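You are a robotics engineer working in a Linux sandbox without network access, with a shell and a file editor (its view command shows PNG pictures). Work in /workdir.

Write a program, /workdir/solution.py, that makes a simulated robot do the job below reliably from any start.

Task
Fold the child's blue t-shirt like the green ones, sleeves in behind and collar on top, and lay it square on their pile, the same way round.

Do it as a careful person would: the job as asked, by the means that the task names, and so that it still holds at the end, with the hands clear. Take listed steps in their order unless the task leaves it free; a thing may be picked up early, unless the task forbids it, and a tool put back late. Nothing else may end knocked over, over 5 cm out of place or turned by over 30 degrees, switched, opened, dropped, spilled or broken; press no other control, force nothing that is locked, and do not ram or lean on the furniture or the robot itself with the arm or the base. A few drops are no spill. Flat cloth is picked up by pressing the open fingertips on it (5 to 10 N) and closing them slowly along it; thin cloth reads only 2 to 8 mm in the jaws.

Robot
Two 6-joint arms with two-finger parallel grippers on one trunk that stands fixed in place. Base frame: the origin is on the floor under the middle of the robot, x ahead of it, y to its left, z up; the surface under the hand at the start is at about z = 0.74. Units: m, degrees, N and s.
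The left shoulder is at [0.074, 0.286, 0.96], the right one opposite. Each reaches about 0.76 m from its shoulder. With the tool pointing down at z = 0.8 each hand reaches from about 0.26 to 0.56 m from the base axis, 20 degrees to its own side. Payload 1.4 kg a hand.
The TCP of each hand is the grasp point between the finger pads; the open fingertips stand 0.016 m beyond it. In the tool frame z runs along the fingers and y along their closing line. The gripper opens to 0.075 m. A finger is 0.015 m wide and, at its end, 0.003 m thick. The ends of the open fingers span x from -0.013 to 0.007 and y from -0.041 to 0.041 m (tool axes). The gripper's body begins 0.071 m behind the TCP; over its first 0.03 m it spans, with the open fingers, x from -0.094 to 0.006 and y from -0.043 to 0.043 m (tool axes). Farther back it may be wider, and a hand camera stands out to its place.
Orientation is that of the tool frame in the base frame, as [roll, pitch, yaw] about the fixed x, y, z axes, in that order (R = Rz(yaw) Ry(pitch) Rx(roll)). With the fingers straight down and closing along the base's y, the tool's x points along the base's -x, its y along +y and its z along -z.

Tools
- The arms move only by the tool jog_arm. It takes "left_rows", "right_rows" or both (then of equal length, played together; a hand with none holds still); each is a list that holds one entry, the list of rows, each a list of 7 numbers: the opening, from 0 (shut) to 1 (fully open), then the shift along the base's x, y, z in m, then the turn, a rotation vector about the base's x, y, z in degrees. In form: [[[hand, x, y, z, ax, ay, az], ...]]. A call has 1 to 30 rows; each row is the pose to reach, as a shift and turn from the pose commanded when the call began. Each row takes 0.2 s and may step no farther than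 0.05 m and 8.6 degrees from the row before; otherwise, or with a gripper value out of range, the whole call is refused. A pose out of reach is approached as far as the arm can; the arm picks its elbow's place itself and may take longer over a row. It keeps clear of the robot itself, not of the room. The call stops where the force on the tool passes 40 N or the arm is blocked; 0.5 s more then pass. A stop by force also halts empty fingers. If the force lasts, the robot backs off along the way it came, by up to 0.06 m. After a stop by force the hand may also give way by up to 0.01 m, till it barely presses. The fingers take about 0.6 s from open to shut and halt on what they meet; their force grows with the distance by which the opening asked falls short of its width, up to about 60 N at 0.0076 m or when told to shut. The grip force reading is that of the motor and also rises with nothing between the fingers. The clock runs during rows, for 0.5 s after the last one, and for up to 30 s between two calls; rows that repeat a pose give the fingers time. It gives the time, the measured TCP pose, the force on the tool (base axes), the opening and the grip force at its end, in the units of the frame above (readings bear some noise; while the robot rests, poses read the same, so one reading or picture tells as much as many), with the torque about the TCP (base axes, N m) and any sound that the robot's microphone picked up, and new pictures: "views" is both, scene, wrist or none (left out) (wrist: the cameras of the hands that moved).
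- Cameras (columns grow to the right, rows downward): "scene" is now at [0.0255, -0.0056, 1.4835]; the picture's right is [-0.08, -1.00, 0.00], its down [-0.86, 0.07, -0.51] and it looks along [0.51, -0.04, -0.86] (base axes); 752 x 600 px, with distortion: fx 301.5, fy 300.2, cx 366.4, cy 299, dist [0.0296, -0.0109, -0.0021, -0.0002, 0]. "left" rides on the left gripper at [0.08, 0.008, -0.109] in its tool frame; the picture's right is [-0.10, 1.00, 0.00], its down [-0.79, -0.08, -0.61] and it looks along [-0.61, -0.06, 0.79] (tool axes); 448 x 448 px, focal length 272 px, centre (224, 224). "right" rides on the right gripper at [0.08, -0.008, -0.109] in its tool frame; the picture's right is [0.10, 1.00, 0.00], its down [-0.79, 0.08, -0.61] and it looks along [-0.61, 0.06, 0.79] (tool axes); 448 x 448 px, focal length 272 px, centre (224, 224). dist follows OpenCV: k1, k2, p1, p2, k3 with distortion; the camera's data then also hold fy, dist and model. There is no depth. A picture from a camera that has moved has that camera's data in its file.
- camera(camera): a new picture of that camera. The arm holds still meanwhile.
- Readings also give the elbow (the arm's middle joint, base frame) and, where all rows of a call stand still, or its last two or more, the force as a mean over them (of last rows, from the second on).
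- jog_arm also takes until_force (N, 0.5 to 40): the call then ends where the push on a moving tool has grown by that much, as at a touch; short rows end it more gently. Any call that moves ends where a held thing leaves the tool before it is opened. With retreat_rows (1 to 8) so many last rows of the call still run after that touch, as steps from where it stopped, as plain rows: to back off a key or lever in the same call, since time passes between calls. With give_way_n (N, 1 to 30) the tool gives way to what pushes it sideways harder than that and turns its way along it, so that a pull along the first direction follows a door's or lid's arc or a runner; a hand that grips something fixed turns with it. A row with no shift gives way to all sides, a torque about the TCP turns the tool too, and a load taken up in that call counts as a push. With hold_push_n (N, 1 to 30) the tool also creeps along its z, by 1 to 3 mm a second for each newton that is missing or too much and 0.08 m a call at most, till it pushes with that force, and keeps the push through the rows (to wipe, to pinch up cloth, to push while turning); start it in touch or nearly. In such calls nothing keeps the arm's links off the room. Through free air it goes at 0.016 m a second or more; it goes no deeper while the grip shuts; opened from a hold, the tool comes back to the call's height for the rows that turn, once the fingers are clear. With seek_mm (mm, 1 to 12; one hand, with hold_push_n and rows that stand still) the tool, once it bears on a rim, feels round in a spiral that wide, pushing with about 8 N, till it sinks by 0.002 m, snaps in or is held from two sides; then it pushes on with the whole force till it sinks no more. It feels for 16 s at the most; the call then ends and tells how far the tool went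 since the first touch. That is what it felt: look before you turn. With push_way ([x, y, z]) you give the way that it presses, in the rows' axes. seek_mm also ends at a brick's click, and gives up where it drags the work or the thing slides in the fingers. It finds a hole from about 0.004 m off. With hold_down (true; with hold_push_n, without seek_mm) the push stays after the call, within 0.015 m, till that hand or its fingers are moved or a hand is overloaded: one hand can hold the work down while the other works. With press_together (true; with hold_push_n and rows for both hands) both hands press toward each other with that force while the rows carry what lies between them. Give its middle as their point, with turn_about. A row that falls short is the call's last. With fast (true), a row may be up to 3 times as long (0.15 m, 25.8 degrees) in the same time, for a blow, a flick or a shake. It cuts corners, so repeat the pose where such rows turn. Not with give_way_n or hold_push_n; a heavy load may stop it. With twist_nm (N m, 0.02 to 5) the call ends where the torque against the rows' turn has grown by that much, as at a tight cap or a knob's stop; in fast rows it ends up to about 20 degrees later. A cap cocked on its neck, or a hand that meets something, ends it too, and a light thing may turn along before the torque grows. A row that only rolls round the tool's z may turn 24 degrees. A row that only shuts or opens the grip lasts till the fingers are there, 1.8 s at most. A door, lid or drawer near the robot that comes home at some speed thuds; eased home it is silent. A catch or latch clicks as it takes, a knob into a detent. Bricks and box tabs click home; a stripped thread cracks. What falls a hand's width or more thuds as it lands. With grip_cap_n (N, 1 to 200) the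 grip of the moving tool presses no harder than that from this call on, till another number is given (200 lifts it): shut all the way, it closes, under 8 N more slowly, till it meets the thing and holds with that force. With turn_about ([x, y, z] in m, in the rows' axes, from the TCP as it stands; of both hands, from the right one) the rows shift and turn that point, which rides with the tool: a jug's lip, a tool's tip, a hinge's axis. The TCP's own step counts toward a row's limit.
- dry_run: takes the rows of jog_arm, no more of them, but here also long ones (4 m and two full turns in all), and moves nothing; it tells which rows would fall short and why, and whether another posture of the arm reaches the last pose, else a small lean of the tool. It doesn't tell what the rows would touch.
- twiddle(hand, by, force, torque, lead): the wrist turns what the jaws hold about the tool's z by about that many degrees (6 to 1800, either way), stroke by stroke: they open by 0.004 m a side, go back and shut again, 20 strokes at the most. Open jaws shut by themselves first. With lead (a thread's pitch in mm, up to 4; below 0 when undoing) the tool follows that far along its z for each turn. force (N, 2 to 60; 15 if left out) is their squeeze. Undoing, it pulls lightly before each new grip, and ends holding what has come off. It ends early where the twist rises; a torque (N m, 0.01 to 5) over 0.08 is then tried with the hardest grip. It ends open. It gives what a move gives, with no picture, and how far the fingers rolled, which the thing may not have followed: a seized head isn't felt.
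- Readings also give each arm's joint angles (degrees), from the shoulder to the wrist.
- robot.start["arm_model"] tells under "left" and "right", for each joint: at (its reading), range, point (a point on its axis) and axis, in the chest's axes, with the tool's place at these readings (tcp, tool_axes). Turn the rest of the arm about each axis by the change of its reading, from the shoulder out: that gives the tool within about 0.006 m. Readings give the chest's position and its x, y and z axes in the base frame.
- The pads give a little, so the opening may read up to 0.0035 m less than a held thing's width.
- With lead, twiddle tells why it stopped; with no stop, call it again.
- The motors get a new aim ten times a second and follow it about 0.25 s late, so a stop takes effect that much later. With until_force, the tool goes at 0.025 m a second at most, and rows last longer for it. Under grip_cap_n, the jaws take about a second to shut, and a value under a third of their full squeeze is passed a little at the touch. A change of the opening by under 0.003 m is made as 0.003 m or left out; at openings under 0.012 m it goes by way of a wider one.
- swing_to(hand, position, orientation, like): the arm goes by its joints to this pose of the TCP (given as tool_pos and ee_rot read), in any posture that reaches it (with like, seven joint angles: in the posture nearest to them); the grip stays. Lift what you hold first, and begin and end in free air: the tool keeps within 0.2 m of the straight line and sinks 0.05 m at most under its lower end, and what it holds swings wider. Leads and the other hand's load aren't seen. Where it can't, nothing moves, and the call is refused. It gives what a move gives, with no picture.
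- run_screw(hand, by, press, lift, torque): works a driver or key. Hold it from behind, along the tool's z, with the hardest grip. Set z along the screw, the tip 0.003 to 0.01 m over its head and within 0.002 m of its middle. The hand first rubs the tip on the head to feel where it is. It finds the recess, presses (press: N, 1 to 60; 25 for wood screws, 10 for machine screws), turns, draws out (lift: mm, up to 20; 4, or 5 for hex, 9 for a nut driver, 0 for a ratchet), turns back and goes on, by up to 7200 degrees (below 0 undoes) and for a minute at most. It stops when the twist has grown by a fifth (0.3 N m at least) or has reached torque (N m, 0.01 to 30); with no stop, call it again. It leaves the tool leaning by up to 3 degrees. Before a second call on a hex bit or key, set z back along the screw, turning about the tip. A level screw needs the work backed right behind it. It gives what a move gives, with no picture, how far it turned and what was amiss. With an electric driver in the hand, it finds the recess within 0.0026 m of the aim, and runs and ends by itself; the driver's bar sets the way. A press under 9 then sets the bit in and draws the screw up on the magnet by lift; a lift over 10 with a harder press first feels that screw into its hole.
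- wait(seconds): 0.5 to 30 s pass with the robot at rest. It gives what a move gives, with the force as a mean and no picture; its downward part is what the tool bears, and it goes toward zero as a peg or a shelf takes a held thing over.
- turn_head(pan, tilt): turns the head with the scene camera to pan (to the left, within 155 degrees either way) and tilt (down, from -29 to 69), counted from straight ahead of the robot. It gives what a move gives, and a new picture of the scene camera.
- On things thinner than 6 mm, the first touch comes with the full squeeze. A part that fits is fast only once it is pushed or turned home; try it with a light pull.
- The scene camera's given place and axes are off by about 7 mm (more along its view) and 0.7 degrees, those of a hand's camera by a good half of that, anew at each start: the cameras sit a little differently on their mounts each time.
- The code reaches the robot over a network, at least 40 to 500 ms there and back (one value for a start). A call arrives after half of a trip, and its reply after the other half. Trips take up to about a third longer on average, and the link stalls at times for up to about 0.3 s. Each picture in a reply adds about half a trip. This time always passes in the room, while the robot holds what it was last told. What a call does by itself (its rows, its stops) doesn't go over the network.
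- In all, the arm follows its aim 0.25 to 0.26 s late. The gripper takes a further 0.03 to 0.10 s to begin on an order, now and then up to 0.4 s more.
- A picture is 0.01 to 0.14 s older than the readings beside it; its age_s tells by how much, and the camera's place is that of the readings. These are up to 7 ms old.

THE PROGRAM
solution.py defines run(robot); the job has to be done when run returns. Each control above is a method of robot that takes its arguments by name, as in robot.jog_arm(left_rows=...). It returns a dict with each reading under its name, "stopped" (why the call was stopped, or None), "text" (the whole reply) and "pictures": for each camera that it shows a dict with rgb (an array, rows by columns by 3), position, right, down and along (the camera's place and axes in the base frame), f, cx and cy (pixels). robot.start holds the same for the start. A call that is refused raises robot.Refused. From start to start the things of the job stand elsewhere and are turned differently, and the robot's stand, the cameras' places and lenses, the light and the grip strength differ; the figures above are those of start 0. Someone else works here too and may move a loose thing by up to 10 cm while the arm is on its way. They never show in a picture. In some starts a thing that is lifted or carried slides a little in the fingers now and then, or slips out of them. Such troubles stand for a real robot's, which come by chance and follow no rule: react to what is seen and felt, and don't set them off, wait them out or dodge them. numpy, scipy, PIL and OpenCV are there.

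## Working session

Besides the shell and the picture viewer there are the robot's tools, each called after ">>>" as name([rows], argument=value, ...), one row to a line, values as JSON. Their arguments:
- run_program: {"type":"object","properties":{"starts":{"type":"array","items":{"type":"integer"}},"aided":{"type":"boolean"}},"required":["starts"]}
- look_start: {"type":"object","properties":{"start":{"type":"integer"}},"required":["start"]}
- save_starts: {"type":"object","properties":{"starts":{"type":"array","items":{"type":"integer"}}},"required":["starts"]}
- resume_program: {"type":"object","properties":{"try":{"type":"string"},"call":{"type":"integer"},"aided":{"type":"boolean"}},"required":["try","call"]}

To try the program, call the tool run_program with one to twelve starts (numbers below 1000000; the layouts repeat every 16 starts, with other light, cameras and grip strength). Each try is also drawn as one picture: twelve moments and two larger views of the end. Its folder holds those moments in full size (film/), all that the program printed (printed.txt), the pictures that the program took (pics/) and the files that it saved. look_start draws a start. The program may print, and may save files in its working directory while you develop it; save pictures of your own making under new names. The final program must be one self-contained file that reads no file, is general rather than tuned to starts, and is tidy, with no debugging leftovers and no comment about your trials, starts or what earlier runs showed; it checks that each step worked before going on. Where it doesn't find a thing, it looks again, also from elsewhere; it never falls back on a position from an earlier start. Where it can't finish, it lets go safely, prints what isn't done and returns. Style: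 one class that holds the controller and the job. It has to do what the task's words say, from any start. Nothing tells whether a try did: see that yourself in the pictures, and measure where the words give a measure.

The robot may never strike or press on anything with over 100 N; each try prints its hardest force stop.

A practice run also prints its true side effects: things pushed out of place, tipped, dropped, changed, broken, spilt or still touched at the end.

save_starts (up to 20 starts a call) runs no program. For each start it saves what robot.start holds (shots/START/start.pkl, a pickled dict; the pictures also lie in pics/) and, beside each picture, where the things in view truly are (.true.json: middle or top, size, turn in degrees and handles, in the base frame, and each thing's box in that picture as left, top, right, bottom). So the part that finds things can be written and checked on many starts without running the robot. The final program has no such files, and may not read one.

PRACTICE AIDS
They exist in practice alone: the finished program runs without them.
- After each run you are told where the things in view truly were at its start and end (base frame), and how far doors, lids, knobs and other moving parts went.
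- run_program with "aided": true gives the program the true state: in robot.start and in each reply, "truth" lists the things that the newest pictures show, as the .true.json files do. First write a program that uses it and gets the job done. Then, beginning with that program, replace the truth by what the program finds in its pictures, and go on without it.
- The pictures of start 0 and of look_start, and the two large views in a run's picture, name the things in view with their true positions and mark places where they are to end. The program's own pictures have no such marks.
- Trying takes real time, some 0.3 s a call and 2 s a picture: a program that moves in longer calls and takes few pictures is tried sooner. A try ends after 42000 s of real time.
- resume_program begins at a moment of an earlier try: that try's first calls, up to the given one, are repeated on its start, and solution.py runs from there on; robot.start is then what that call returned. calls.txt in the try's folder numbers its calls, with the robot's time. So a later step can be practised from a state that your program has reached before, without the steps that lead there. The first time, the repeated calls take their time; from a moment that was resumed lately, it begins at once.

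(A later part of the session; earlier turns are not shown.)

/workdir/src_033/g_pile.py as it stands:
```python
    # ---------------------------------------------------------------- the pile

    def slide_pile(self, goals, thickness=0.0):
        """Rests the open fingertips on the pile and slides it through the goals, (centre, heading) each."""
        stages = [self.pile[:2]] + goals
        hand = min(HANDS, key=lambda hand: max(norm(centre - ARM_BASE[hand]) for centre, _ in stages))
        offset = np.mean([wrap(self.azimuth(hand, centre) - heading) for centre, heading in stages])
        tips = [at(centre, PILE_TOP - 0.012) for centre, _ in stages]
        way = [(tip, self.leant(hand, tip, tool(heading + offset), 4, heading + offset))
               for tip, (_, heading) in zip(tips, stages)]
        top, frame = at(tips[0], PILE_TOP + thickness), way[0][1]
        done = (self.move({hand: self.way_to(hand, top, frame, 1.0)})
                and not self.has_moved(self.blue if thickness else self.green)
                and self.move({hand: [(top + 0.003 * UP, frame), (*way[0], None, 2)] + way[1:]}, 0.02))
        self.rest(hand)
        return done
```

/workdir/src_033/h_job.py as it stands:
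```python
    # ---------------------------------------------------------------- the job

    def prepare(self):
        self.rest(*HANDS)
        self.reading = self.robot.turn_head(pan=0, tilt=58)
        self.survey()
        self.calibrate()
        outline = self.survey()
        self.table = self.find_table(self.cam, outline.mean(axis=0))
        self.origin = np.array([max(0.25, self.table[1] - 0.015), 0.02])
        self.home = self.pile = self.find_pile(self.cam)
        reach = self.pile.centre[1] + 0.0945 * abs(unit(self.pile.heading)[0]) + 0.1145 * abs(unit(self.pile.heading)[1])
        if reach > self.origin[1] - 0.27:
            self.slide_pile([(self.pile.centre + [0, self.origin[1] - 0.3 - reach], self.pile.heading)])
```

```bash
cd /workdir; cat src/e_spread.py
```

```text
    # ---------------------------------------------------------------- spreading the shirt out

    def choose_workplace(self):
        """Where the flat shirt's collar belongs: as near the middle as the table allows, its hem toward both hands."""
        for aside in np.copysign(np.arange(0, 0.37, 0.01), self.table[0]):
            self.origin, self.heading = np.array([0.29 + 0.09 * abs(aside), aside]), -78 * aside
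            self.origin[0] += max(0.02 - self.room(self.origin), 0)
            if all(self.room(self.spot(*p)) > -0.012 for p in PATTERN - [PATTERN[0, 0], 0]):
                break
        self.front = np.clip(self.origin, [0, -0.15], [1, 0.15])

    def spot(self, along, across=0.0):
        """A place on the table, counted from where the collar of the flat shirt belongs."""
        return self.origin + along * unit(self.heading) + across * unit(self.heading + 90)

    def room(self, p):
        """How far a place lies inside the table's near edge."""
        return p @ unit(self.table[0]) - self.table[1]

    def both(self, stages, splay=45, lean=0):
        """Ways for two hands from (middle, height, bearing from right to left, gap) for each stage.

        With no splay the hands head toward each other; it turns them away from the robot.
        """
        ways = {hand: [] for hand in HANDS}
        for (middle, z, line, gap), hand in itertools.product(stages, HANDS):
            tip = at(middle + SIDE[hand] * gap / 2 * unit(line), z)
            own = self.azimuth(hand, tip)
            heading = own + np.clip(wrap(line - 90 - SIDE[hand] * (90 - splay) - own), -105, 105)
            ways[hand].append((tip, self.leant(hand, tip, tool(heading, lean))))
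        return ways

    def misses_at(self, p):
        """How often a pinch near that place has missed since the shirt last hung."""
        return sum(norm(p[:2] - q) < 0.05 for q in self.missed)

    def pinching_place(self, hand, outline, corner, window=0.08):
        """A place just inside the corner, deeper after a miss, or as near to it as hand and table reach; or None."""
        misses = self.misses_at(corner[0])
        wanted = corner[0] - (0.011 + 0.012 * misses) * unit(corner[1])
        places = self.grid(wanted, 0, (window, window), 0.002).reshape(-1, 2)
        inset = -self.distance_field(outline, 0.002)(places @ [1, 1j])
        fit = ((inset > 0.003 + 0.008 * misses) & (norm(places - ARM_BASE[hand]) < REACH) & (self.room(places) > 0.012)
               & ~self.covers_pile(places, 0.03))
        return places[fit][np.argmin((norm(places - wanted) + 0.5 * inset)[fit])] if fit.any() and misses < 3 else None

    def plan_hold(self, outline, left, right):
        """Pinching poses at two corners, the way from there up to the hang, and its gap; or None."""
        places = {hand: self.pinching_place(hand, outline, corner) for hand, corner in zip(HANDS, (left, right))}
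        if any(p is None for p in places.values()):
            return None
        line = 90 + wrap(bearing(places["left"] - places["right"]) - 90)
        if abs(line - 90 + self.heading) > 115:
            return None
        options = [self.grips(hand, places[hand], outward, line - 90 - SIDE[hand] * 70)
                   for hand, (_, outward) in zip(HANDS, (left, right))]
        start, gap = (places["left"] + places["right"]) / 2, max(norm(places["left"] - places["right"]), 0.16)
        lift = self.both([(start + (self.front + [0.08, 0] - start) * share, z, line + (90 - line) * share, gap)
                          for share, z in ((0.4, 0.92), (0.8, 1.05), (1, HANG))])
        tries = 0
        for pair in sorted(itertools.product(*options), key=lambda pair: pair[0][0] + pair[1][0]):
            poses = {hand: pose for hand, (_, pose) in zip(HANDS, pair)}
            if self.clearance(poses) < 0.006 + 0.004 * tries:
                continue
            up = {hand: [(tip + 0.06 * UP, frame)] + lift[hand] for hand, (tip, frame) in poses.items()}
            if self.can_pinch(poses, up):
                return poses, up, gap
            tries += 1
            if tries == 8:
                break
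        return None

    def tighten(self, stage, gap):
        """Moves the hands apart till the cloth holds them back; gives the gap at which it is just taut."""
        while gap < 0.54:
            gap += 0.035
            if not self.carry(self.both([(*stage, gap)])):
                return None
            measured = norm(self.tip("left")[:2] - self.tip("right")[:2])
            if gap - measured > 0.006:
                return measured - 0.35 * (gap - measured) - 0.006
        return gap

    def put_down(self):
        """Lays whatever the hands still hold on the middle of the table and lets go."""
        idle = [hand for hand in HANDS if not self.holds(hand)]
        busy = [hand for hand in HANDS if hand not in idle]
        if idle:
            self.move({hand: [(self.aim[hand][0] + 0.01 * UP, self.aim[hand][1], 0.5, 3)] for hand in idle})
            self.rest(*idle)
        if len(busy) == 2:
            gap = max(0.16, norm(self.tip("left") - self.tip("right")) - 0.03)
            if min(self.tip(hand)[2] for hand in HANDS) > 0.85:
                self.move(self.both([(self.front + [0.3, 0], TABLE + 0.03, 90, gap)]))
        elif busy and self.tip(busy[0])[2] > 0.85:
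            hand = busy[0]
            stages = [at(self.front + [0.12, -0.1 * SIDE[hand]], 1.1),
                      at(self.front + [0.22, 0.18 * SIDE[hand]], TABLE + 0.03)]
            self.move({hand: [(tip, tool(self.azimuth(hand, tip))) for tip in stages]})
        if busy:
            self.let_go({hand: np.zeros(2) for hand in busy}, 0.5)

    def hang(self, poses, up, gap):
        """Hangs the shirt taut between the hands; gives their gap, or None with the hands empty."""
        misses = max(self.misses_at(tip) for tip, _ in poses.values())
        if (self.pinch(poses, min(0.5 + 0.15 * misses, 0.8), min(5 + misses, 7)) and self.carry(up)
                and (gap := self.tighten((self.front + [0.08, 0], HANG, 90), gap - 0.01))):
            self.missed = []
            return gap
        self.missed += [poses[hand][0][:2] for hand in HANDS if not self.holds(hand)]
        return self.put_down()

    def lay_away(self, gap):
        """Lowers the hanging shirt near the table's edge and draws it out, so that its near side ends on top."""
        near = max(-0.08, 0.19 - min(self.spot(0, side * gap / 2)[0] for side in (1, -1)))
        stages = [(near, HANG), (near, 1.13), (0.12 + 0.4 * near, 0.99), (0.26, 0.855), (0.365, 0.78), (0.4, TABLE + 0.018)]
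        if not self.carry(self.both([(self.spot(along), z, self.heading + 90, gap) for along, z in stages]), 0.04):
            return self.put_down()
        self.let_go({hand: 0.028 * unit(self.heading + 50 * SIDE[hand]) for hand in HANDS})
        return True

    def lay_turned(self, gap):
        """Lays the shirt down a quarter turn round, so that the hands can change over."""
        side = -1 if self.front[1] < -0.05 else 1
        (near, far), base = HANDS[::side], np.array([0.29, self.front[1]])
        stages = [(0.13, 0.08, 1.14, 35), (0.16, 0.19, 1.04, 58), (0.175, 0.11, 0.88, 68), (0.18, 0.02, TABLE + 0.022, 75)]
        if not self.carry(self.both([(base + [x, side * y], z, 90 + side * twist, gap)
                                     for x, y, z, twist in stages], 70), 0.04):
            return self.put_down()
        self.let_go({far: 0.025 * unit(-45 * side)})
        tip, frame = self.aim[near]
        end = tip[:2] + 0.12 * unit(-87 * side)
        self.move({near: [(at(end + [1.4 * max(0.035 - self.room(end), 0), 0], tip[2]), frame)]}, 0.04)
        self.let_go({near: 0.025 * unit(-115 * side)})
        return True

    def drag_in(self, outline):
        """Draws the shirt by one hand off the pile, or to where both can reach it."""
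        places = [(p - 0.03 * unit(outward), PILE_TOP, outward)
                  for p, outward in self.corners(self.outline(self.cam, PILE_TOP + 0.012)) if self.covers_pile(p, 0.01)]
        places += [(p - 0.02 * unit(outward), TABLE, outward)
                   for p, outward in self.corners(outline) if not self.covers_pile(p, 0.06)]
        for k, hand in itertools.product(self.random.permutation(len(places)), self.random.permutation(HANDS)):
            p, z, outward = places[k]
            for _, (_, frame) in self.grips(hand, p, outward, self.azimuth(hand, p))[:1]:
                pose = {hand: (at(p, z), frame)}
                up = {hand: [(at(p, z + 0.1), frame), (at(self.front + [0.12, 0], 1.1), tool(-40 * SIDE[hand]))]}
                if self.room(p) > 0.012 and self.can_pinch(pose, up):
                    if self.pinch(pose, 0.6) and self.move(up):
                        self.missed = []
                    return self.put_down()
        return None

    def draw_near(self, outline, pair):
        """Draws in those of the two corners that lie a little out of reach; tells whether it tried."""
        poses, ways, ends = {}, {}, {}
        for hand, corner in zip(HANDS, pair):
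            beyond, out = norm(corner[0] - ARM_BASE[hand]) - REACH, self.azimuth(hand, corner[0])
            ends[hand] = corner[0] - max(beyond, 0) * unit(out)
            if (p := self.pinching_place(hand, outline, corner, 0.2)) is None:
                return False
            for _, (tip, frame) in self.grips(hand, p, out + 90, out)[:int(beyond > 0.028)]:
                poses[hand] = (tip, frame)
                ways[hand] = [(tip + 0.015 * UP, frame), (tip + at(-(beyond + 0.01) * unit(out), 0.015), frame)]
        if not poses or not self.can_pinch(poses, ways):
            return False
        if self.pinch(poses, 0.4):
            self.move(ways, 0.025)
        self.put_down()
        self.released = ends
        return True

    def turn_over(self, outline, state):
        """Hangs the shirt from its best two corners and lays it down again; gives the new state.

        That is "laid" when it was laid from its hem with the back up, "turned" when the hands have to change over,
        "near" when its hem was only drawn into reach. A "tangled" shirt is taken by other corners than before.
        """
        if self.covers_pile(outline, -0.02).any():
            return self.drag_in(outline)

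        def holds():
            if state in ("laid", "turned", "near") and (corners := self.corners(outline)):
                places = [self.released[OTHER[hand] if state == "turned" else hand] for hand in HANDS]
                pair = [min(corners, key=lambda corner: norm(corner[0] - p)) for p in places]
                if all(norm(corner[0] - p) < 0.07 for corner, p in zip(pair, places)):
                    yield 1.0, pair
            for (hem, pair), way in itertools.product(self.holds_to_try(outline, state == "tangled")[:8], (1, -1)):
                yield hem, sorted(pair, key=lambda corner: -way * corner[0][1])

        for hem, pair in holds():
            if hem > 0.5 and state != "near" and self.draw_near(outline, pair):
                return "near"
            if plan := self.plan_hold(outline, *pair):
                break
        else:
            return self.drag_in(outline)
        if not (gap := self.hang(*plan)):
            return None
        if hem < 0.3 or not 0.2 < gap < 0.33:
            self.lay_away(gap)
        elif self.shows_print(self.look()):
            return "turned" if self.lay_turned(gap) else None
        elif self.lay_away(gap):
            return "laid"
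        return None
```

```bash
cd /workdir; cat src/f_fold.py src/g_pile.py
```

```text
    # ---------------------------------------------------------------- folding

    def farthest(self, outline, neck, heading, way, reach):
        """The outline's point on the table that lies farthest that way; all as (along, across) from the neck."""
        local = (outline - neck) @ axes(heading)
        local = local[(self.room(outline) > 0.015) & (local[:, 0] > reach[0]) & (local[:, 0] < reach[1])]
        return local[np.argmax(local @ way)] if len(local) else np.zeros(2)

    def fold_over(self, p, q, heading, ease):
        """Pinches the cloth's edge at p, or as near as can be reached, and turns it over to q.

        At the top of its arc the hand gives the cloth so much ease toward the collar.
        """
        hands = sorted(HANDS, key=lambda hand: max(norm(p - ARM_BASE[hand]), norm(q - ARM_BASE[hand])))
        rise = 0.055 + 0.15 * norm(q - p)
        for back, hand in itertools.product(np.arange(0, 0.07, 0.005), hands):
            start = p - back * unit(heading)
            for cost, (tip, frame) in self.grips(hand, start, heading + 90, heading)[:1]:
                arc = [at(start + (q - p) * share - ease * height * unit(heading), TABLE + 0.014 + rise * height)
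                       for share, height in ((0.05, 0.2), (0.3, 0.65), (0.6, 1), (0.85, 0.7), (1, 0.35), (1, 0))]
                level = tool(bearing(frame[:2, 1]) - 90)
                way = {hand: [(point, self.leant(hand, point, level)) for point in arc]}
                if cost < 60 and self.can_pinch({hand: (tip, frame)}, way):
                    if self.pinch({hand: (tip, frame)}) and self.carry(way, 0.035):
                        self.let_go({hand: 0.032 * (q - p) / norm(q - p)})
                        return True
                    return self.put_down()
        return None

    def flap(self, outline, neck, heading, side, sleeve):
        """Where to pinch a sleeve or a hem corner, and where to lay it, as (along, across) from the neck."""
        if sleeve:
            p = self.farthest(outline, neck, heading, [-0.35, side], (0.03, 0.2)) + [0.005, -0.008 * side]
            line = SLEEVE_FOLD + 0.12 * max(0.222 - side * p[1], 0)
            return p, np.array([p[0] - 0.035, 2 * line * side - p[1]])
        p = self.farthest(outline, neck, heading, [0.6, side], (0.33, 0.5)) - [0.014, 0.005 * side]
        return p, np.array([p[0], (2 * HEM_FOLD - 0.143) * side])

    def fold_sides(self, outline, neck, heading):
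        """Folds each hem corner and sleeve over the back; gives the outline of the strip, or None."""
        for side, sleeve in itertools.product((1, -1), (False, True)):
            for miss in range(3):
                p, q = self.flap(outline, neck, heading, side, sleeve)
                if side * p[1] < 0.105:
                    break
                p = p - [0, 0.006 * miss * side]
                done = self.fold_over(neck + axes(heading) @ p, neck + axes(heading) @ q, heading, 0 if sleeve else 0.015)
                before, outline = outline, self.survey()
                if outline is None or not done and norm(outline.mean(axis=0) - before.mean(axis=0)) > 0.025:
                    return None
                if done and side * self.flap(outline, neck, heading, side, sleeve)[0][1] < side * p[1] - 0.015:
                    break
            else:
                return None
        _, length, width = self.extent(outline, self.rectangle(outline)[1])
        return outline if length > 0.38 and width < FOLDED[1] + 0.04 else None

    def turned_in(self, hand, heading, inward, lean):
        """Heading and lean of a hand turned inward by that angle; it goes back first where its wrist can't turn so far."""
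        way = heading - inward * SIDE[hand]
        return (way + 180, -lean / 2) if SIDE[hand] * self.heading < -10 else (way, lean)

    def facing(self, middle, z, heading, gap, inward, lean=28):
        """Poses of two hands that hold the ends of an edge."""
        poses = {}
        for hand in HANDS:
            tip = at(middle + SIDE[hand] * gap / 2 * unit(heading + 90), z)
            poses[hand] = (tip, self.leant(hand, tip, tool(*self.turned_in(hand, heading, inward, lean))))
        return poses

    @staticmethod
    def chain(stages):
        return {hand: [stage[hand] for stage in stages] for hand in HANDS}

    def corner_poses(self, middle, heading, gap, inward):
        """Pinching poses of two hands that face each other, leant till there is room between them."""
        return max((self.facing(middle, TABLE, heading, gap, inward, lean) for lean in range(28, 43, 2)),
                   key=lambda poses: min(self.clearance(poses), 0.014))

    def near_edge(self, outline, heading, slope, inset):
        """The middle and width of the outline a little way in from its two near corners."""
        local = self.resample(outline, 600) @ axes(heading)
        along = np.mean([local[np.argmax(local @ [-slope, side]), 0] for side in (1, -1)]) + inset
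        across = local[np.abs(local[:, 0] - along) < 0.003, 1]
        return axes(heading) @ [along, (across.min() + across.max()) / 2], np.ptp(across)

    def fold_collar(self, outline, miss):
        """Turns the collar half of the strip over onto the hem half; gives its heading, or None."""
        middle, heading, _, _ = self.rectangle(outline)
        heading = self.heading + wrap(heading - self.heading, 180)
        along, across = axes(heading).T
        neck = middle + along * ((outline - middle) @ along).min()
        reach = (outline - neck) @ along
        hem = self.extent(outline[reach > reach.max() - 0.08], heading)[0] + 0.04 * along
        start, width = self.near_edge(outline, heading, 0.7, 0.007 + 0.005 * miss)
        gap = width - 0.026 - 0.006 * miss
        end = hem + (OVERLAP - (start - neck) @ along) * along
        back = np.clip(max(norm(end + SIDE[hand] * gap / 2 * across - ARM_BASE[hand]) for hand in HANDS) - 0.7, 0, 0.05)
        poses, gap = self.corner_poses(start, heading, gap, 115), gap + 0.012
        rise = self.chain([self.facing(start + ahead * along, TABLE + z, heading, gap, inward, 32) for ahead, z, inward
                           in ((-back, 0.02, 115), (0.015 - back, 0.04, 105), (0.05 - back, 0.1, 95), (0.11 - back, 0.15, 90))])
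        if not (self.pinch(poses, 0.55 + 0.08 * miss, 4 + miss) and self.carry(rise, 0.04)):
            return self.put_down()
        if (seen := self.outline(self.look())) is not None:
            end -= along * np.clip(np.percentile(reach, 96) - np.percentile((seen - neck) @ along, 96), 0, 0.06 + back)
        fall = self.chain([self.facing(end - short * along, TABLE + z, heading, gap, inward) for short, z, inward
                           in ((0.18, 0.165, 90), (0.08, 0.12, 85), (0.015, 0.06, 80), (0, 0.035, 80))])
        if not self.carry(fall, 0.035):
            return self.put_down()
        self.let_go({hand: 0.022 * along + 0.008 * SIDE[hand] * across for hand in HANDS}, 0.3)
        return heading

    def measure(self, outline, heading):
        """The folded shirt's place near that heading, with its length and width."""
        heading += wrap(self.rectangle(outline)[1] - heading, 90)
        centre, *size = self.extent(outline, heading)
        return Place(centre, heading), np.array(size)

    def flaw(self, outline, heading, z):
        """Under 1 if the shirt is a smooth, square packet of the green ones' size with its print in the middle on top."""
        centre, found, *size = self.rectangle(outline)
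        bulk = np.array(size if abs(wrap(found - heading, 180)) < 45 else size[::-1])
        if bulk.min() < 0.12:
            return np.inf
        (_, heading), size = self.measure(outline, heading)
        local = (outline - centre) @ axes(heading)
        sticking_out = max(-local[:, 0].min() - bulk[0] / 2, np.abs(local[:, 1]).max() - bulk[1] / 2)
        empty = 1 - cv2.contourArea(outline.astype(np.float32)) / np.ptp(local, axis=0).prod()
        view = self.top_view(self.cam, centre, heading, bulk - 0.03, z + 0.025)
        blue, cells = self.blue({"rgb": view}), self.grid(0, 0, bulk - 0.03, 0.002)
        plain = cv2.erode(np.float32(blue), np.ones((9, 9))) * (np.abs(cells[..., 0] + 0.005) < bulk[0] / 2 - 0.055)
        if np.count_nonzero(~blue) < 300 or not plain.any():
            return np.inf
        fine, coarse = (cv2.GaussianBlur(np.log(view.sum(axis=2) + 1) * plain, (0, 0), sigma)[plain > 0]
                        / cv2.GaussianBlur(plain, (0, 0), sigma)[plain > 0] for sigma in (1.5, 6))
        return max(np.abs((bulk + size) / 2 + [0.01, 0.005] - FOLDED).max() / 0.02, sticking_out / 0.014, empty / 0.2,
                   abs(cells[~blue][:, 1].mean()) / 0.018, np.abs(fine - coarse).mean() / 0.032)

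    def fold(self, outline, neck, heading):
        """Folds the flat shirt; gives the packet's heading, or None."""
        outline = self.fold_sides(outline, neck, heading)
        for miss in range(4):
            if outline is None or self.rectangle(outline)[2] < 0.38:
                break
            if (heading := self.fold_collar(outline, miss)) is not None:
                return heading
            outline = self.survey()
        return None

    # ---------------------------------------------------------------- the pile

    def sight_pile(self, expected):
        """Looks for the pile. An arm that hides a part of it is swung away for a second picture, which fills the gap."""
        self.survey()
        place = expected or self.find_pile(self.cam)
        for hand in HANDS:
            if place and place.centre[0] < 0.32 and SIDE[hand] * place.centre[1] > 0.42:
                tip = at(ARM_BASE[hand] + 0.62 * unit(-35 * SIDE[hand]), 0.98)
                self.move({hand: [(tip, tool(-35 * SIDE[hand], 50))]})
                cloth = (self.green(self.cam) | self.blue(self.cam))[..., None]
                self.cam = dict(self.cam, rgb=np.where(cloth, self.cam["rgb"], self.look()["rgb"]))
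                self.rest(hand)
        return self.find_pile(self.cam, expected) or expected

    def watch_pile(self):
        """Finds the pile. Where someone else has moved it, its home moves along."""
        found = self.sight_pile(self.pile)
        shift, twist = found.centre - self.pile.centre, wrap(found.heading - self.pile.heading)
        if norm(shift) > 0.03:
            self.home = Place(self.home.centre + shift, self.home.heading + twist)
        self.pile = found

    def covers_pile(self, points, margin=0.0):
        """Which points lie over the pile."""
        return (np.abs((points - self.pile.centre) @ axes(self.pile.heading)) < FOLDED / 2 + margin).all(axis=-1)

    def route(self, goal, outline):
        """Places, a short step apart, that take the pile to the goal: on the table, in reach and clear of the outline.

        The pile turns only while it slides, so a turn on the spot becomes a small detour.
        """
        start = np.r_[self.pile.centre, self.pile.heading]
        end = np.r_[goal.centre, start[2] + wrap(goal.heading - start[2])]
        least = min(0.006 * abs(end[2] - start[2]), 0.2)
        span = max(norm(end[:2] - start[:2]), least, 0.01)
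        bends = (start + end) / 2 + self.random.uniform(-1, 1, (1500, 1, 3)) * [0.5, 0.5, 80] * span
        bends[0] = (start + end) / 2
        share = np.linspace(0, 1, math.ceil(span / 0.08) + 1)[1:, None]
        paths = np.concatenate([start + (bends - start) * share, bends + (end - bends) * share], axis=1)
        centres = paths[..., :2]
        reach = np.minimum(*(norm(centres - ARM_BASE[hand]) for hand in HANDS))
        trouble = np.maximum.reduce([min(0.1, self.room(goal.centre)) - self.room(centres), reach - 0.63, 0.24 - reach])
        if outline is not None:
            local = (self.resample(outline, 60) - centres[:, :, None]) @ [1, 1j] * np.exp(-1j * np.radians(paths[..., 2:]))
            gaps = np.maximum(np.abs(local.real) - FOLDED[0] / 2, np.abs(local.imag) - FOLDED[1] / 2)
            trouble = np.maximum(trouble, 0.3 * (0.04 - gaps.min(axis=2)))
        legs = np.array([bends[:, 0] - start, end - bends[:, 0]])
        length = norm(legs * [1, 1, 0.002]).sum(axis=0) + 2 * np.maximum(least - norm(legs[..., :2]).sum(axis=0), 0)
        return [Place(p[:2], p[2]) for p in paths[np.argmin(length + 30 * np.maximum(trouble, 0).sum(axis=1))]]

    def sliding_way(self, hand, stages, spot, twist):
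        """Poses of a hand that presses on a spot of the pile and leads it through the stages, as far as it can."""
        way, spot = [], (spot - self.pile.centre) @ axes(self.pile.heading)
        for before, (centre, heading) in zip(stages[:1] + stages, stages):
            lead = 0.02 * (centre - before.centre) / max(norm(centre - before.centre), 0.01)
            place = at(centre + axes(heading) @ spot + lead, PILE_TOP)
            heading += twist + np.clip(heading - stages[0].heading, -7, 7)
            frame = self.leant(hand, place, tool(heading), 4, heading)
            hand_low = (HAND_BALLS[2:, :3] - FINGERTIP) @ frame[2] - HAND_BALLS[2:, 3]
            if self.slack(hand, place, frame) < 1 or hand_low.min() < 0 or self.clearance({hand: (place, frame)}) < 0:
                break
            way.append((self.pressed(hand, place, 10), frame))
        return way

    def slide_pile(self, goal):
        """Slides the bare pile under the open fingertips as far as one hand can; gives where it should be.

        A firm press near its middle, one finger behind the other, keeps the shirts from shifting on each other.
        """
        stages, options = [self.pile] + self.route(goal, self.outline(self.cam)), []
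        for hand, twist, nearer in itertools.product(HANDS, range(-180, 180, 15), (0, 0.02, 0.04)):
            spot = self.pile.centre - nearer * unit(self.azimuth(hand, self.pile.centre))
            if len(way := self.sliding_way(hand, stages, spot, twist)) > 1:
                awkward = np.mean([abs(wrap(bearing(b[1][:, 1]) - bearing(b[0] - a[0]), 180))
                                   + 0.5 * abs(self.joints(hand, *b)[0][5]) for a, b in zip(way, way[1:])])
                options.append((awkward / 200 + 20 * nearer - 2 * len(way) / len(stages), hand, spot, way))
        if not options:
            return None
        _, hand, spot, way = min(options, key=lambda option: option[0])
        top, frame, (end, last) = at(spot, PILE_TOP), way[0][1], way[-1]
        if not self.move({hand: self.way_to(hand, top, frame, 1.0)}) or self.has_moved(self.green):
            return None
        self.move({hand: [(self.pressed(hand, top, 0), frame, None, 2), (*way[0], None, 4)] + way[1:]
                   + [(end, last, None, 2), (at(end, top[2] + 0.04), last)]}, 0.018)
        return stages[len(way) - 1]

    @staticmethod
    def plan_push(start, goal, style):
        """The push in that style which takes the pile nearest to the goal."""
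        shift, wanted, most = goal.centre - start.centre, wrap(goal.heading - start.heading), style.slant
        face = round(wrap(bearing(shift) - start.heading - wanted / 2) / 90)
        slant, length = wrap(bearing(shift) - start.heading - 90 * face), max(norm(shift), 0.001)
        twist = np.clip(np.clip(0.8 * wanted, 2 * (slant - most), 2 * (slant + most)), wanted - 14, wanted + 14)
        twist = np.clip(twist, -230 * length, 230 * length)
        depth, span, lever = FOLDED[face % 2] / 2, FOLDED[1 - face % 2] / 2 - 0.05, 0.012 * math.radians(twist) / length
        aside = np.clip(-depth * math.tan(math.radians(np.clip(slant - twist / 2, -most, most))) - lever, -span, span)
        way = start.heading + 90 * face - math.degrees(math.atan((aside + lever) / depth))
        arc = shift @ unit(way + twist / 2) / np.sinc(twist / 360)
        return Push([Place(start.centre + arc * share * np.sinc(twist * share / 360) * unit(way + twist * share / 2),
                           start.heading + twist * share) for share in np.linspace(0, 1, 7)], face % 4, aside, style)

    def pushing_way(self, places, face, aside, style):
        """A hand, its way there and its poses with the open fingertips at the lowest shirt's edge; or None."""
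        z = TABLE + 0.012 + 0.002 * min(len(self.jammed), 3)
        for hand in HANDS:
            poses = []
            for (centre, heading), back in zip(places[:1] + places + places[-1:], [0.035] + [0] * len(places) + [0.03]):
                inward = heading + 90 * face
                tip = at(centre + axes(inward) @ [-FOLDED[face % 2] / 2 - 0.005 - back, aside], z)
                frame = self.leant(hand, tip, tool(inward + style.facing, style.lean), 2, inward + style.facing)
                if self.slack(hand, tip, frame) < 0 or frame[:2, 2] @ unit(inward) < (-0.3 if style.facing else 0.5):
                    break
                poses.append((tip, frame))
            else:
                over = self.way_to(hand, poses[0][0] + 0.05 * UP, poses[0][1], 1.0)
                if self.is_free({hand: over + poses}):
                    return hand, over, poses
        return None

    def push_pile(self, goal):
        """Makes the first of one or two pushes that take the loaded pile to the goal; gives where it should be."""
        def cost(pushes):
            end = pushes[-1].places[-1]
            rooms = [self.room(place.centre) for push in pushes for place in push.places]
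            return (max(norm(end.centre - goal.centre) / 0.015, abs(wrap(end.heading - goal.heading)) / 15, 1)
                    + 50 * max(min(rooms[0], 0.09) - min(rooms), 0)
                    + sum(push.style.cost + self.jammed.count(push.face)
                          + 2 * norm(push.places[-1].centre - push.places[0].centre) for push in pushes))

        plans = [[self.plan_push(self.pile, goal, style)] for style in PUSH_STYLES]
        for first, second in list(itertools.product(PUSH_STYLES, repeat=2)) * 1000:
            x, y, twist = self.random.uniform(-1, 1, 3) * [0.25, 0.25, 70]
            push = self.plan_push(self.pile, Place((self.pile.centre + goal.centre) / 2 + [x, y], self.pile.heading + twist), first)
            if norm(push.places[-1].centre - self.pile.centre) > 0.025:
                plans.append([push, self.plan_push(push.places[-1], goal, second)])
        for pushes in sorted(plans, key=cost)[:800]:
            if all(self.pushing_way(*push) for push in pushes):
                hand, over, (*poses, (end, frame)) = self.pushing_way(*pushes[0])
                if not self.move({hand: over}) or self.has_moved(self.blue):
                    return None
                if not self.move({hand: poses}, until_force=30):
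                    self.jammed.append(pushes[0].face)
                    end, frame = self.aim[hand][0] + end - poses[-1][0], self.aim[hand][1]
                reached = np.argmin([norm(tip - self.aim[hand][0]) for tip, _ in poses[1:]])
                self.move({hand: [(end, frame), (end + 0.09 * UP, frame)]}, 0.025)
                return pushes[0].places[reached]
        return None

    def bring_pile(self, goal, miss):
        """Moves the pile toward goal() till miss() is under 1, looking after each move; tells whether it came near."""
        self.watch_pile()
        for _ in range(8):
            if miss() < 1:
                break
            expected = self.push_pile(goal()) if self.is_loaded(self.cam, self.pile) else self.slide_pile(goal())
            if expected:
                self.pile = self.sight_pile(expected)
            else:
                self.watch_pile()
        return miss() < 1.6

    def park_pile(self):
        """Takes the pile out of the room that the shirt needs."""
        side = np.sign(self.origin[1] if abs(self.origin[1]) > 0.05 else self.pile.centre[1])

        def miss():
            along, across = (self.pile.centre - self.origin) @ axes(self.heading)
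            half = np.abs(axes(self.pile.heading - self.heading)) @ FOLDED / 2
            return min(0.28 + half[1] - side * across, 0.13 + along + half[0]) / 0.02

        def goal():
            centre = self.spot((self.pile.centre - self.origin) @ unit(self.heading), 0.39 * side)
            room = self.room(centre)
            return Place(centre + unit(self.heading) * np.clip(2 * (np.clip(room, 0.13, 0.55) - room), -0.4, 0.15),
                         self.heading)

        return self.bring_pile(goal, miss)

    def fetch_pile(self, packet, length):
        """Slides the pile to just in front of the folded shirt, the same way round."""
        goal = Place(packet.centre - unit(packet.heading) * (length / 2 + FOLDED[0] / 2 + 0.04), packet.heading)

        def miss():
            ahead, aside = (self.pile.centre - goal.centre) @ axes(goal.heading)
            return max(ahead / 0.012, -ahead / 0.025, abs(aside) / 0.03, abs(wrap(self.pile.heading - goal.heading)) / 10)

        return self.room(goal.centre) > 0.03 and self.bring_pile(lambda: goal, miss)

    def return_pile(self):
        """Brings the pile back to where it lay at first."""
        return self.bring_pile(lambda: self.home, lambda: max(norm(self.pile.centre - self.home.centre) / 0.027,
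                                                              abs(wrap(self.pile.heading - self.home.heading)) / 18))

    def draw_on(self, outline, packet, miss):
        """Takes the folded shirt by the corners of its fold and draws it over the pile; tells whether it held."""
        along, across = axes(packet.heading).T
        start, width = self.near_edge(outline, packet.heading, 1, 0.008 + 0.005 * miss)
        poses, gap = self.corner_poses(start, packet.heading, width - 0.04, 90), width - 0.036
        ahead, heading = unit(self.pile.heading), self.pile.heading
        end = self.pile.centre + axes(heading) @ ((start - packet.centre) @ axes(packet.heading) + [0.004, 0])
        way = self.chain([self.facing(middle, z, heading, gap, 90) for middle, z, heading in (
            (start, TABLE + 0.03, packet.heading), (start - 0.04 * along, PILE_TOP + 0.075, packet.heading),
            (end + 0.17 * ahead, PILE_TOP + 0.135, heading), (end + 0.11 * ahead, PILE_TOP + 0.13, heading),
            (end + 0.05 * ahead, PILE_TOP + 0.09, heading), (end + 0.003 * ahead, PILE_TOP + 0.035, heading),
            (end, PILE_TOP + 0.012, heading))])
        if not (self.pinch(poses, 0.7, 4) and self.carry(way, 0.027)):
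            return self.put_down()
        self.let_go({hand: 0.02 * SIDE[hand] * across - 0.005 * ahead for hand in HANDS}, 0.45)
        return True

    def stack(self, heading):
        """Gets the folded shirt onto the pile; tells whether it was drawn on."""
        for miss in range(3):
            if (outline := self.survey(TABLE + 0.012)) is None or self.covers_pile(outline, -0.02).any():
                return False
            packet, size = self.measure(outline, heading)
            if size.max() > 0.28 or abs(packet.heading - self.heading) > 22 or not self.fetch_pile(packet, size[0]):
                return False
            if (outline := self.survey(TABLE + 0.012)) is None:
                return False
            seen = self.measure(outline, heading)[0]
            drawn = norm(seen.centre - packet.centre) < 0.015 and self.draw_on(outline, seen, miss)
            self.survey()
            if drawn:
                found = self.find_pile(self.cam, self.pile)
                if found and norm(found.centre - self.pile.centre) > 0.015:
                    self.pile = found
                return True
        return False

    def misplacement(self):
        """Under 1 if the shirt lies square on the pile, edge over edge."""
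        outlines = [self.outline(self.cam, PILE_TOP + z) for z in (0.006, 0.02)]
        if outlines[0] is None:
            return np.inf
        local = (np.array(outlines) - self.pile.centre) @ axes(self.pile.heading)
        edges = np.c_[local.max(axis=1), -local.min(axis=1)].min(axis=0) - np.tile(FOLDED / 2, 2)
        askew = abs(self.measure(outlines[0], self.pile.heading)[0].heading - self.pile.heading)
        return max(edges.max() / 0.017, -edges.min() / 0.027, askew / 8)
```

```bash
cd /workdir; cat src/h_job.py src/z_run.py; cat dev/hdr.py dev/v2.py dev/mk2.py dev/devtools.py
```

```text
    # ---------------------------------------------------------------- the job

    def look_around(self):
        """Turns the head till the shirt and the pile are in view; tells whether they are."""
        self.rest(*HANDS)
        for pan, tilt in VIEWS:
            self.reading = self.robot.turn_head(pan=pan, tilt=tilt)
            if self.survey() is not None and (self.pile or self.find_pile(self.cam)):
                return True
        return False

    def prepare(self):
        """Finds the shirt, the pile and the table; tells whether all are there."""
        if not self.look_around():
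            return False
        self.calibrate()
        self.home = self.pile = self.sight_pile(None)
        if (outline := self.survey()) is None or not self.pile:
            return False
        self.table = self.find_table(self.cam, outline.mean(axis=0))
        self.choose_workplace()
        return True

    def spread(self):
        """Hangs and lays the shirt till it lies flat, back up and collar near; gives outline, neck and heading."""
        state, refused = None, 0
        for turns_left in range(TURNS, -1, -1):
            self.park_pile()
            if (outline := self.survey()) is None:
                break
            if state == "laid" and not self.shows_print(self.cam):
                neck, heading, flaw = self.fit_flat(outline)
                if flaw < 1 + 0.15 * refused:
                    return outline, neck, heading
                refused += 1
                state = "tangled" if refused % 3 == 0 else "laid" if flaw < 3 else None
            if turns_left:
                state = self.turn_over(outline, state)
        return None

    def attempt(self, allowed):
        """Spreads, folds and stacks the shirt, as long as its flaw is allowed; gives that flaw, or None if it broke off."""
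        if not (flat := self.spread()) or (heading := self.fold(*flat)) is None:
            return None
        outline = self.survey(TABLE + 0.018)
        if outline is None or self.flaw(outline, heading, TABLE) > 1.25 * allowed or not self.stack(heading):
            return None
        if (outline := self.outline(self.cam, PILE_TOP + 0.012)) is None:
            return None
        flaw = max(self.misplacement(), self.flaw(outline, self.pile.heading, PILE_TOP))
        if flaw <= allowed:
            self.return_pile()
            flaw = max(flaw, 0.8 * self.misplacement())
        return flaw if flaw <= allowed else None

    def work(self):
        """Does the job; gives what is left undone."""
        if not self.prepare():
            return ["the blue shirt, the green pile or their table was not found"]
        undone = ["the shirt does not lie folded on the pile"]
        for allowed in ALLOWED_FLAWS:
            last = self.reading["t"] > PATIENCE
            if (flaw := self.attempt(np.inf if last else allowed)) is not None:
                undone = [] if flaw <= 1 else ["the shirt does not lie neat and square on the pile"]
            if flaw is not None or last or not self.look_around():
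                break
        return undone + ([] if self.return_pile() else ["the pile is not back in its place"])

    def run(self):
        """Does the job, ends with the hands empty and clear, and prints what isn't done."""
        try:
            undone = self.work()
        except self.robot.Refused as refusal:
            undone = [f"the job was broken off, as the robot refused a call: {refusal}"]
            self.aim = {hand: self.pose(hand) for hand in HANDS}
            self.put_down()
        self.rest(*HANDS)
        for line in undone:
            print("Not done:", line)


def run(robot):
    ShirtFolder(robot).run()
import traceback
class J(ShirtFolder):
    def plan_hold(j,O,a,b):
        r=super().plan_hold(O,a,b); K=getattr(j.robot,'K',np.zeros((5,3))); print('   plan',a[0],b[0],bool(r),[int(np.argmin(norm(K[:,:2]-c[0]))) for c in (a,b)],[round(float(norm(K[:,:2]-c[0]).min()),3) for c in (a,b)]); return r
    def calibrate(j):
        super().calibrate(); print('CAL',j.camera_error*1000,j.joint_error)
    def show_hand(j,h):
        r=super().show_hand(h); j.__dict__.setdefault('background',{})[h]=r; return r
    def choose_workplace(j):
        super().choose_workplace(); print('TABLE',j.table,j.origin,j.heading)
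        for h,r in j.background.items(): print('RES',h,np.array([norm(project(j.cam,t+f@pt)-px) for po,pt,px in r for t,f in[j.converted(h,po,1)]]).round(1))
def logged(name,args=False):
    f=getattr(ShirtFolder,name)
    def g(j,*a):
        r=f(j,*a); print(name.upper(),[x for x in a if not callable(x) and (not isinstance(x,np.ndarray) or x.size<4)] if args else '',r if not isinstance(r,np.ndarray) else r.shape); return r
    setattr(J,name,g)
for n in('turn_over','fit_flat','fold_sides','fold_collar','flaw','misplacement','attempt','stack','draw_on','fetch_pile','return_pile','sight_pile','drag_in','draw_near'): logged(n)
for n in('fold_over','push_pile','slide_pile'): logged(n,True)
import traceback
class J(ShirtFolder):
    def plan_hold(j,O,a,b):
        r=super().plan_hold(O,a,b); K=getattr(j.robot,'K',np.zeros((5,3))); print('   plan',a[0],b[0],bool(r),[int(np.argmin(norm(K[:,:2]-c[0]))) for c in (a,b)],[round(float(norm(K[:,:2]-c[0]).min()),3) for c in (a,b)]); return r
    def calibrate(j):
        super().calibrate(); print('CAL',j.camera_error*1000,j.joint_error)
    def show_hand(j,h):
        r=super().show_hand(h); j.__dict__.setdefault('background',{})[h]=r; return r
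    def choose_workplace(j):
        super().choose_workplace(); print('TABLE',j.table,j.origin,j.heading)
        for h,r in j.background.items(): print('RES',h,np.array([norm(project(j.cam,t+f@pt)-px) for po,pt,px in r for t,f in[j.converted(h,po,1)]]).round(1))
def logged(name,args=False):
    f=getattr(ShirtFolder,name)
    def g(j,*a):
        r=f(j,*a); print(name.upper(),[x for x in a if not callable(x) and (not isinstance(x,np.ndarray) or x.size<4)] if args else '',r if not isinstance(r,np.ndarray) else r.shape); return r
    setattr(J,name,g)
for n in('turn_over','fit_flat','fold_sides','fold_collar','flaw','misplacement','attempt','stack','draw_on','fetch_pile','return_pile','sight_pile','drag_in','draw_near'): logged(n)
for n in('fold_over','push_pile','slide_pile'): logged(n,True)
def run(robot):
    global PATIENCE
    PATIENCE=560; j=begin(robot,J)
    try: j.run(); print('END',j.pile,j.home); j.misplacement(); snap(j,'end')
    except Exception: print(traceback.format_exc())
"""mk2.py EXPERIMENT [TRY CALL]: builds solution.py from src + devtools + experiment"""
import sys,glob,pickle,os,numpy as np
src=''.join(open(f).read() for f in sorted(glob.glob('/workdir/src/[a-y]_*.py'))); head=''
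if len(sys.argv)>2:
    tr,call=sys.argv[2:4]; D=f'/workdir/runs/{tr}/'
    t=[float(l.split()[1]) for l in open(D+'calls.txt') if l.split()[0]==call][0]
    if os.path.exists(D+'state.pkl'):
        S=[]; f=open(D+'state.pkl','rb')
        while f.peek(1): S.append(pickle.load(f))
        ts=max(s[0] for s in S if s[0]<=t+0.06); d=[s for s in S if s[0]==ts][-1][1]
    else:
        st=min((eval(l) for l in open(D+'state.txt')),key=lambda s:abs(s['t']-t)); ts=st['t']
        d=dict(aim={h:tuple(map(np.array,v)) for h,v in st['cmd'].items()},opening=st['open'],camera_error=np.array(st['fix']),tip_offset={h:np.array(v) for h,v in st['off'].items()})
    print('resume',t,ts); head=f'STATE={pickle.dumps(d).hex()!r}\n'
open('/workdir/solution.py','w').write(head+src+open('/workdir/dev/devtools.py').read()+open('/workdir/dev/'+sys.argv[1]).read())

import time, pickle, sys
np.set_printoptions(precision=3,suppress=True,linewidth=160)
def print(*a,**k):
    with open('log.txt','a') as f: f.write(re.sub(r'np.float64\((-?\d+\.\d{1,3})\d*\)',r'\1',' '.join(map(str,a))).replace('array','')+'\n')
class Tap:
    """logs calls, keeps pictures and state"""
    def __init__(s,robot): s.r=robot; s.start=robot.start; s.Refused=robot.Refused; s.n=0; s.t0=time.time(); s.job=None; s.tag=''
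    def who(s):
        f=sys._getframe(2); names=[]
        while f and len(names)<2:
            if f.f_code.co_name not in('move','carry','survey','<dictcomp>','look','photo'): names.append(f.f_code.co_name)
            f=f.f_back
        return names
    def jog_arm(s,**k):
        rep=s.r.jog_arm(**k); j=s.job; j.reading=rep
        o=f"{'<'.join(s.who())} t={rep['t']:.1f} w={time.time()-s.t0:.0f}"+(f" STOP={rep['stopped']}" if rep['stopped'] else '')
        for h in HANDS:
            if h+'_rows' in k: o+=f" |{h[0]} {j.tip(h)} e{np.round(1000*(j.tip(h)-j.aim[h][0])).astype(int)} F{np.round(rep[h+'_force']).astype(int)} w{rep[h+'_gripper_width']*1000:.1f}"
        print(o)
        for l in rep['text'].split('\n'):
            if not l.startswith(('t:','left_','right_','chest','head pan','left joints','right joints','truth','stopped')): print('     >',l[:200])
        s.dump(rep['t']); return rep
    def dump(s,t):
        d={k:(tuple(v) if isinstance(v,Place) else v) for k,v in vars(s.job).items() if k not in('robot','reading','cam','background') and not callable(v)}
        with open('state.pkl','ab') as f: pickle.dump((t,d),f)
    def camera(s,camera):
        rep=s.r.camera(camera=camera); j=s.job; s.n+=1; c=rep['pictures'][camera]
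        if s.who()[0] in('show_hand',): return rep
        if s.who()[0]=='has_moved' and not j.__dict__.get('keep'): return rep
        if camera=='scene' and hasattr(j,'corrected'): c=j.corrected(c,j.camera_error)
        tr=rep.get('truth',[]); tr=tr['things'] if isinstance(tr,dict) else tr
        pickle.dump(dict(c,truth=tr,tips={h:j.tip(h) for h in HANDS},Rs={h:j.pose(h)[1] for h in HANDS},open=dict(j.opening),table=j.table,pile=j.pile and tuple(j.pile),origin=j.origin),open(f'p{s.n:03d}_{camera}_{s.tag or s.who()[0]}.pkl','wb')); s.tag=''
        s.truth=tr
        for t in tr:
            if 'blue' in t['name']: s.K=np.array(t['own_corners']+[t['neck']]); s.blue=t; print(f'   pic{s.n} truth',s.K.tolist(),t['lies_open'],t['top_z'],[(u['centre'][:2],u['yaw']+90) for u in sorted([u for u in tr if 'green' in u['name']],key=lambda u:-u['centre'][2])])
        s.dump(j.reading['t']); return rep
    def dry_run(s,**k):
        try: rep=s.r.dry_run(**k)
        except s.Refused as e: print('     dry refused',e); raise
        if 'every row' not in rep['text']: print('     dry',rep['text'][:130])
        return rep
    def __getattr__(s,k): return getattr(s.r,k)
def begin(robot,cls):
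    tap=Tap(robot); j=tap.job=cls(tap)
    if 'STATE' in globals(): vars(j).update(pickle.loads(bytes.fromhex(STATE)))
    for k in('pile','home'):
        if getattr(j,k): setattr(j,k,Place(*getattr(j,k)[:2]))
    return j
def snap(j,tag,cam='scene'):
    j.robot.tag=tag; c=j.robot.camera(cam)['pictures'][cam]
    return j.corrected(c,j.camera_error) if cam=='scene' else c
def check(j,ways,tag=''):
    rows=j.rows(ways); print('   check',tag,len(rows),'clear',round(min(j.clearance(r) for r in rows),3),'slack',[round(min(j.slack(h,*r[h][:2]) for r in rows)) for h in ways])
```

```bash
cd /workdir; cat dev/seq.sh; bash dev/seq.sh 052; cat dev/lib.py; cat dev/lanes.py; cat dev/end.py; cat dev/after.py; ls runs | tail -30; df -h /workdir | tail -1; nproc
```

```text
for d in runs/$1_*; do echo "${d#runs/}: $(grep -E '^(TURN_OVER|FIT_FLAT|ATTEMPT|DRAG_IN|FLAW|MISPLACEMENT|STACK |FOLD_SIDES  None|FOLD_COLLAR  None|Traceback)' $d/log.txt | sed -E 's/np.float32\(([0-9.]{4})[0-9]*\)/\1/; s/TURN_OVER +/ /; s/FIT_FLAT.*, ([0-9.]+)\)$/[\1]/; s/ATTEMPT +(.{1,4}).*/ |A \1|/; s/DRAG_IN.*/ drag/; s/^FLAW +(.{1,4}).*/ f\1/; s/^MISPLACEMENT +(.{1,4}).*/ s\1/; s/None/-/; s/^STACK +/ stack:/; s/^FOLD/ FOLD/' | tr -d '\n')"; done
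052_start118:  - - turned laid[0.95] f0.92 stack:True s0.63 f1.06 |A -| drag - - - - - laid[2.70] near laid[2.16] near laid[1.91] near laid[2.44] laid[1.82] laid[1.160] f1.43 |A -| drag - - laid[2.370] near laid[3.357] laid[1.553] - - - laid[1.22] f0.69 stack:True s1.31 f1.46 s0.98 |A 1.46| s0.91
052_start121:  - turned laid[0.749] f0.99 stack:True s1.36 f1.53 |A -| drag - - turned laid[0.56] f0.81 stack:True s0.80 f0.84 s1.84 |A -| drag - - - - - turned laid[1.517] near laid[1.267] laid[1.249] f1.26 stack:True s0.91 f1.07 s0.62 |A 1.07| s0.60
052_start123:  - turned laid[1.339] laid[0.964] f1.03 stack:True s1.06 f1.04 |A -| drag - - laid[1.607] near laid[1.517] laid[1.160] f1.37 |A -| - - - near turned laid[1.131] laid[0.964] f1.12 stack:True s0.97 f0.82 s1.05 |A 0.97| s1.09
052_start124:  - turned - near turned laid[2.340] laid[2.214] laid[2.124] - - turned laid[1.553] laid[1.089] FOLD_SIDES  - |A -| - - laid[0.77] f0.66 stack:True s0.77 f0.91 s0.81 |A 0.91| s0.61
052_start125:  - - turned laid[1.18] laid[0.732] f1.15 |A -| drag - - - - - - - - - - turned laid[0.981] f1.86 |A -| - - near - laid[0.90] f0.90 stack:True s0.98 f0.96 s0.89 |A 0.98| s0.91
052_start126:  - turned laid[0.53] f1.35 |A -| - - - laid[0.92] f0.72 stack:True s0.76 f1.15 |A -| drag - - - - - laid[2.240] near laid[1.09] f0.91 stack:True s0.58 f0.78 s0.93 |A 0.78| s0.93
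052_start127:  - turned laid[1.251] laid[1.937] laid[2.130] - - turned laid[0.785] f0.71 stack:True s0.99 f0.76 |A -| drag - - - - near laid near laid turned laid[2.464] laid[2.454] laid[1.535] - turned |A -| - laid[1.839] laid[1.464] laid[1.384] - - laid[1.785] laid[1.392] f0.95 stack:True s0.59 f0.93 s1.79 |A 1.43| s1.78
052_start129:  - - turned laid[0.83] f0.86 stack:True s0.97 f1.10 |A -| drag - - drag - - - - - - - turned laid[0.810] f1.33 |A -| - - turned laid[2.460] near - laid[1.068] FOLD_SIDES  - |A -| s36.1
052_start131:  - turned laid[1.053] laid[1.195] near laid[1.803] - laid[1.47] laid[0.71] f2.05 |A -| drag - - - - turned laid[2.287] near laid[1.571] near laid[0.92] FOLD_COLLAR  - f1.27 |A -| - - near - laid[1.17] laid[0.78] f0.81 stack:True s0.72 f1.01 s0.79 |A 1.01| s0.79
052_start133:  - - - laid[1.482] near laid[0.912] FOLD_SIDES  - |A -| - - - laid[1.291] near laid[0.749] f1.29 |A -| - - - turned laid[1.321] near laid[1.512] near laid[1.772] - - - - turned |A -| s22.1
052_start145:  - turned laid[9.560] - laid[2.55] near laid[2.632] - laid[1.446] f1.17 |A -| - - turned laid[3.286] - laid[1.07] f1.21 |A -| - - turned laid[1.05] near laid[0.985] f1.19 stack:True s0.47 f1.48 s1.01 |A 1.48| s0.98
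052_start149:  - laid[1.73] laid[1.600] near laid[1.548] - - turned laid[2.553] near laid[2.605] near laid[2.160] - |A -| - near laid[2.089] near laid[2.285] near laid[2.124] - - near laid[2.214] near laid[2.446] near |A -| - - - - - turned laid[0.554] f1.52 stack:True s1.00 f0.75 s5.71 |A 4.57| s5.70
import sys,glob,pickle,numpy as np,cv2
sys.path.insert(0,'/workdir/dev'); import viz
exec(''.join(open(f).read() for f in sorted(glob.glob('/workdir/src/[a-y]_*.py'))))
np.set_printoptions(precision=3,suppress=True,linewidth=160)
class R_: start=pickle.load(open('/workdir/shots/0/start.pkl','rb'))
j=ShirtFolder(R_)
import __main__; __main__.Pile=namedtuple("Pile","centre heading length width"); __main__.Place=Place
def load(f): return pickle.load(open(f,'rb'))
"""lanes.py RUN SIZE PATTERN [starts]: one row per lane"""
import sys,glob,re; sys.path.insert(0,'/workdir/dev'); import viz,numpy as np
run,size,pat=sys.argv[1],int(sys.argv[2]),sys.argv[3]; rows=[]; import os; Z=os.environ.get('Z')
for d in sorted(glob.glob(f'/workdir/runs/{run}_*')):
    if len(sys.argv)>4 and d.split('start')[-1] not in sys.argv[4:]: continue
    rows.append([viz.show(f,'top',size,zoom=Z) for f in sorted(glob.glob(d+'/p*scene*.pkl')) if re.search(pat,f.split('/')[-1])])
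n=min(max(map(len,rows)),2000//size); blank=np.zeros((size,size,3),np.uint8)
viz.sheet([i for r in rows for i in (r[-n:]+[blank]*n)[:n]],n,'/workdir/tmp/r.png')
"""end.py RUN: the true end states"""
import sys,glob; exec(open('/workdir/dev/lib.py').read())
for d in sorted(glob.glob(f'/workdir/runs/{sys.argv[1]}_*')):
    F=sorted(glob.glob(d+'/p*scene*.pkl'))
    if not F: continue
    c0,c=load(F[0]),load(F[-1])
    G0=[t for t in c0['truth'] if 'green' in t['name']]; G=[t for t in c['truth'] if 'green' in t['name']]; B=[t for t in c['truth'] if 'blue' in t['name']]
    if not G or not B: print(d[-7:],'no truth'); continue
    B=B[0]; g=G[0]; A=axes(g['yaw']+90); loc=lambda P:np.round((np.array(P)[...,:2]-g['centre'][:2])@A*1000).astype(int).tolist()
    print(d[-7:],'corners',sorted(loc(B['corners'])),'neck',loc(B['neck']),'ctr',loc(B['centre']),'top',B['top_z'],B['lies_open'],'| greens',[(round(float(norm(np.array(a['centre'][:2])-b['centre'][:2]))*1000),wrap(a['yaw']-b['yaw'])) for a,b in zip(G,G0)],'low',loc(G[-1]['centre']),G[-1]['yaw']-g['yaw'])
"""after.py RUN: flaw in the last picture"""
import sys,glob; exec(open('/workdir/dev/lib.py').read()); ims=[]
for d in sorted(glob.glob(f'/workdir/runs/{sys.argv[1]}_*')):
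    f=sorted(glob.glob(d+'/p*scene*.pkl'))[-1]; c=load(f); j.cam=c; j.pile=Place(*c['pile'][:2]); j.pile=j.find_pile(c,j.pile) or j.pile
    O=j.outline(c,PILE_TOP+0.012); local=(O-j.pile.centre)@axes(j.pile.heading); edges=np.r_[local.max(axis=0),-local.min(axis=0)]-np.tile(FOLDED/2,2)
    print(d[-8:],round(float(j.misplacement()),2),round(float(j.flaw(O,j.pile.heading,PILE_TOP)),2),(edges*1000).round(),j.pile.centre,round(j.pile.heading),[(t['centre'][:2],t['yaw']+90) for t in c['truth'] if 'green' in t['name']])
    im=np.ascontiguousarray(j.top_view(c,*j.pile,(0.36,0.36),PILE_TOP+0.012,0.0009).clip(0,255).astype(np.uint8)); cv2.putText(im,d[-8:],(3,12),0,.5,(255,0,0),1); ims.append(im)
viz.sheet(ims,4,'/workdir/tmp/r.png')
046_start113
046_start117
046_start96
046_start97
046_start98
046_start99
047_start108
048_start108
049_start108
050_start108
051_start101
051_start103
051_start107
051_start109
051_start113
051_start89
051_start96
051_start99
052_start118
052_start121
052_start123
052_start124
052_start125
052_start126
052_start127
052_start129
052_start131
052_start133
052_start145
052_start149
/dev/vda        252G  6.4G   75G   8% /
2
```

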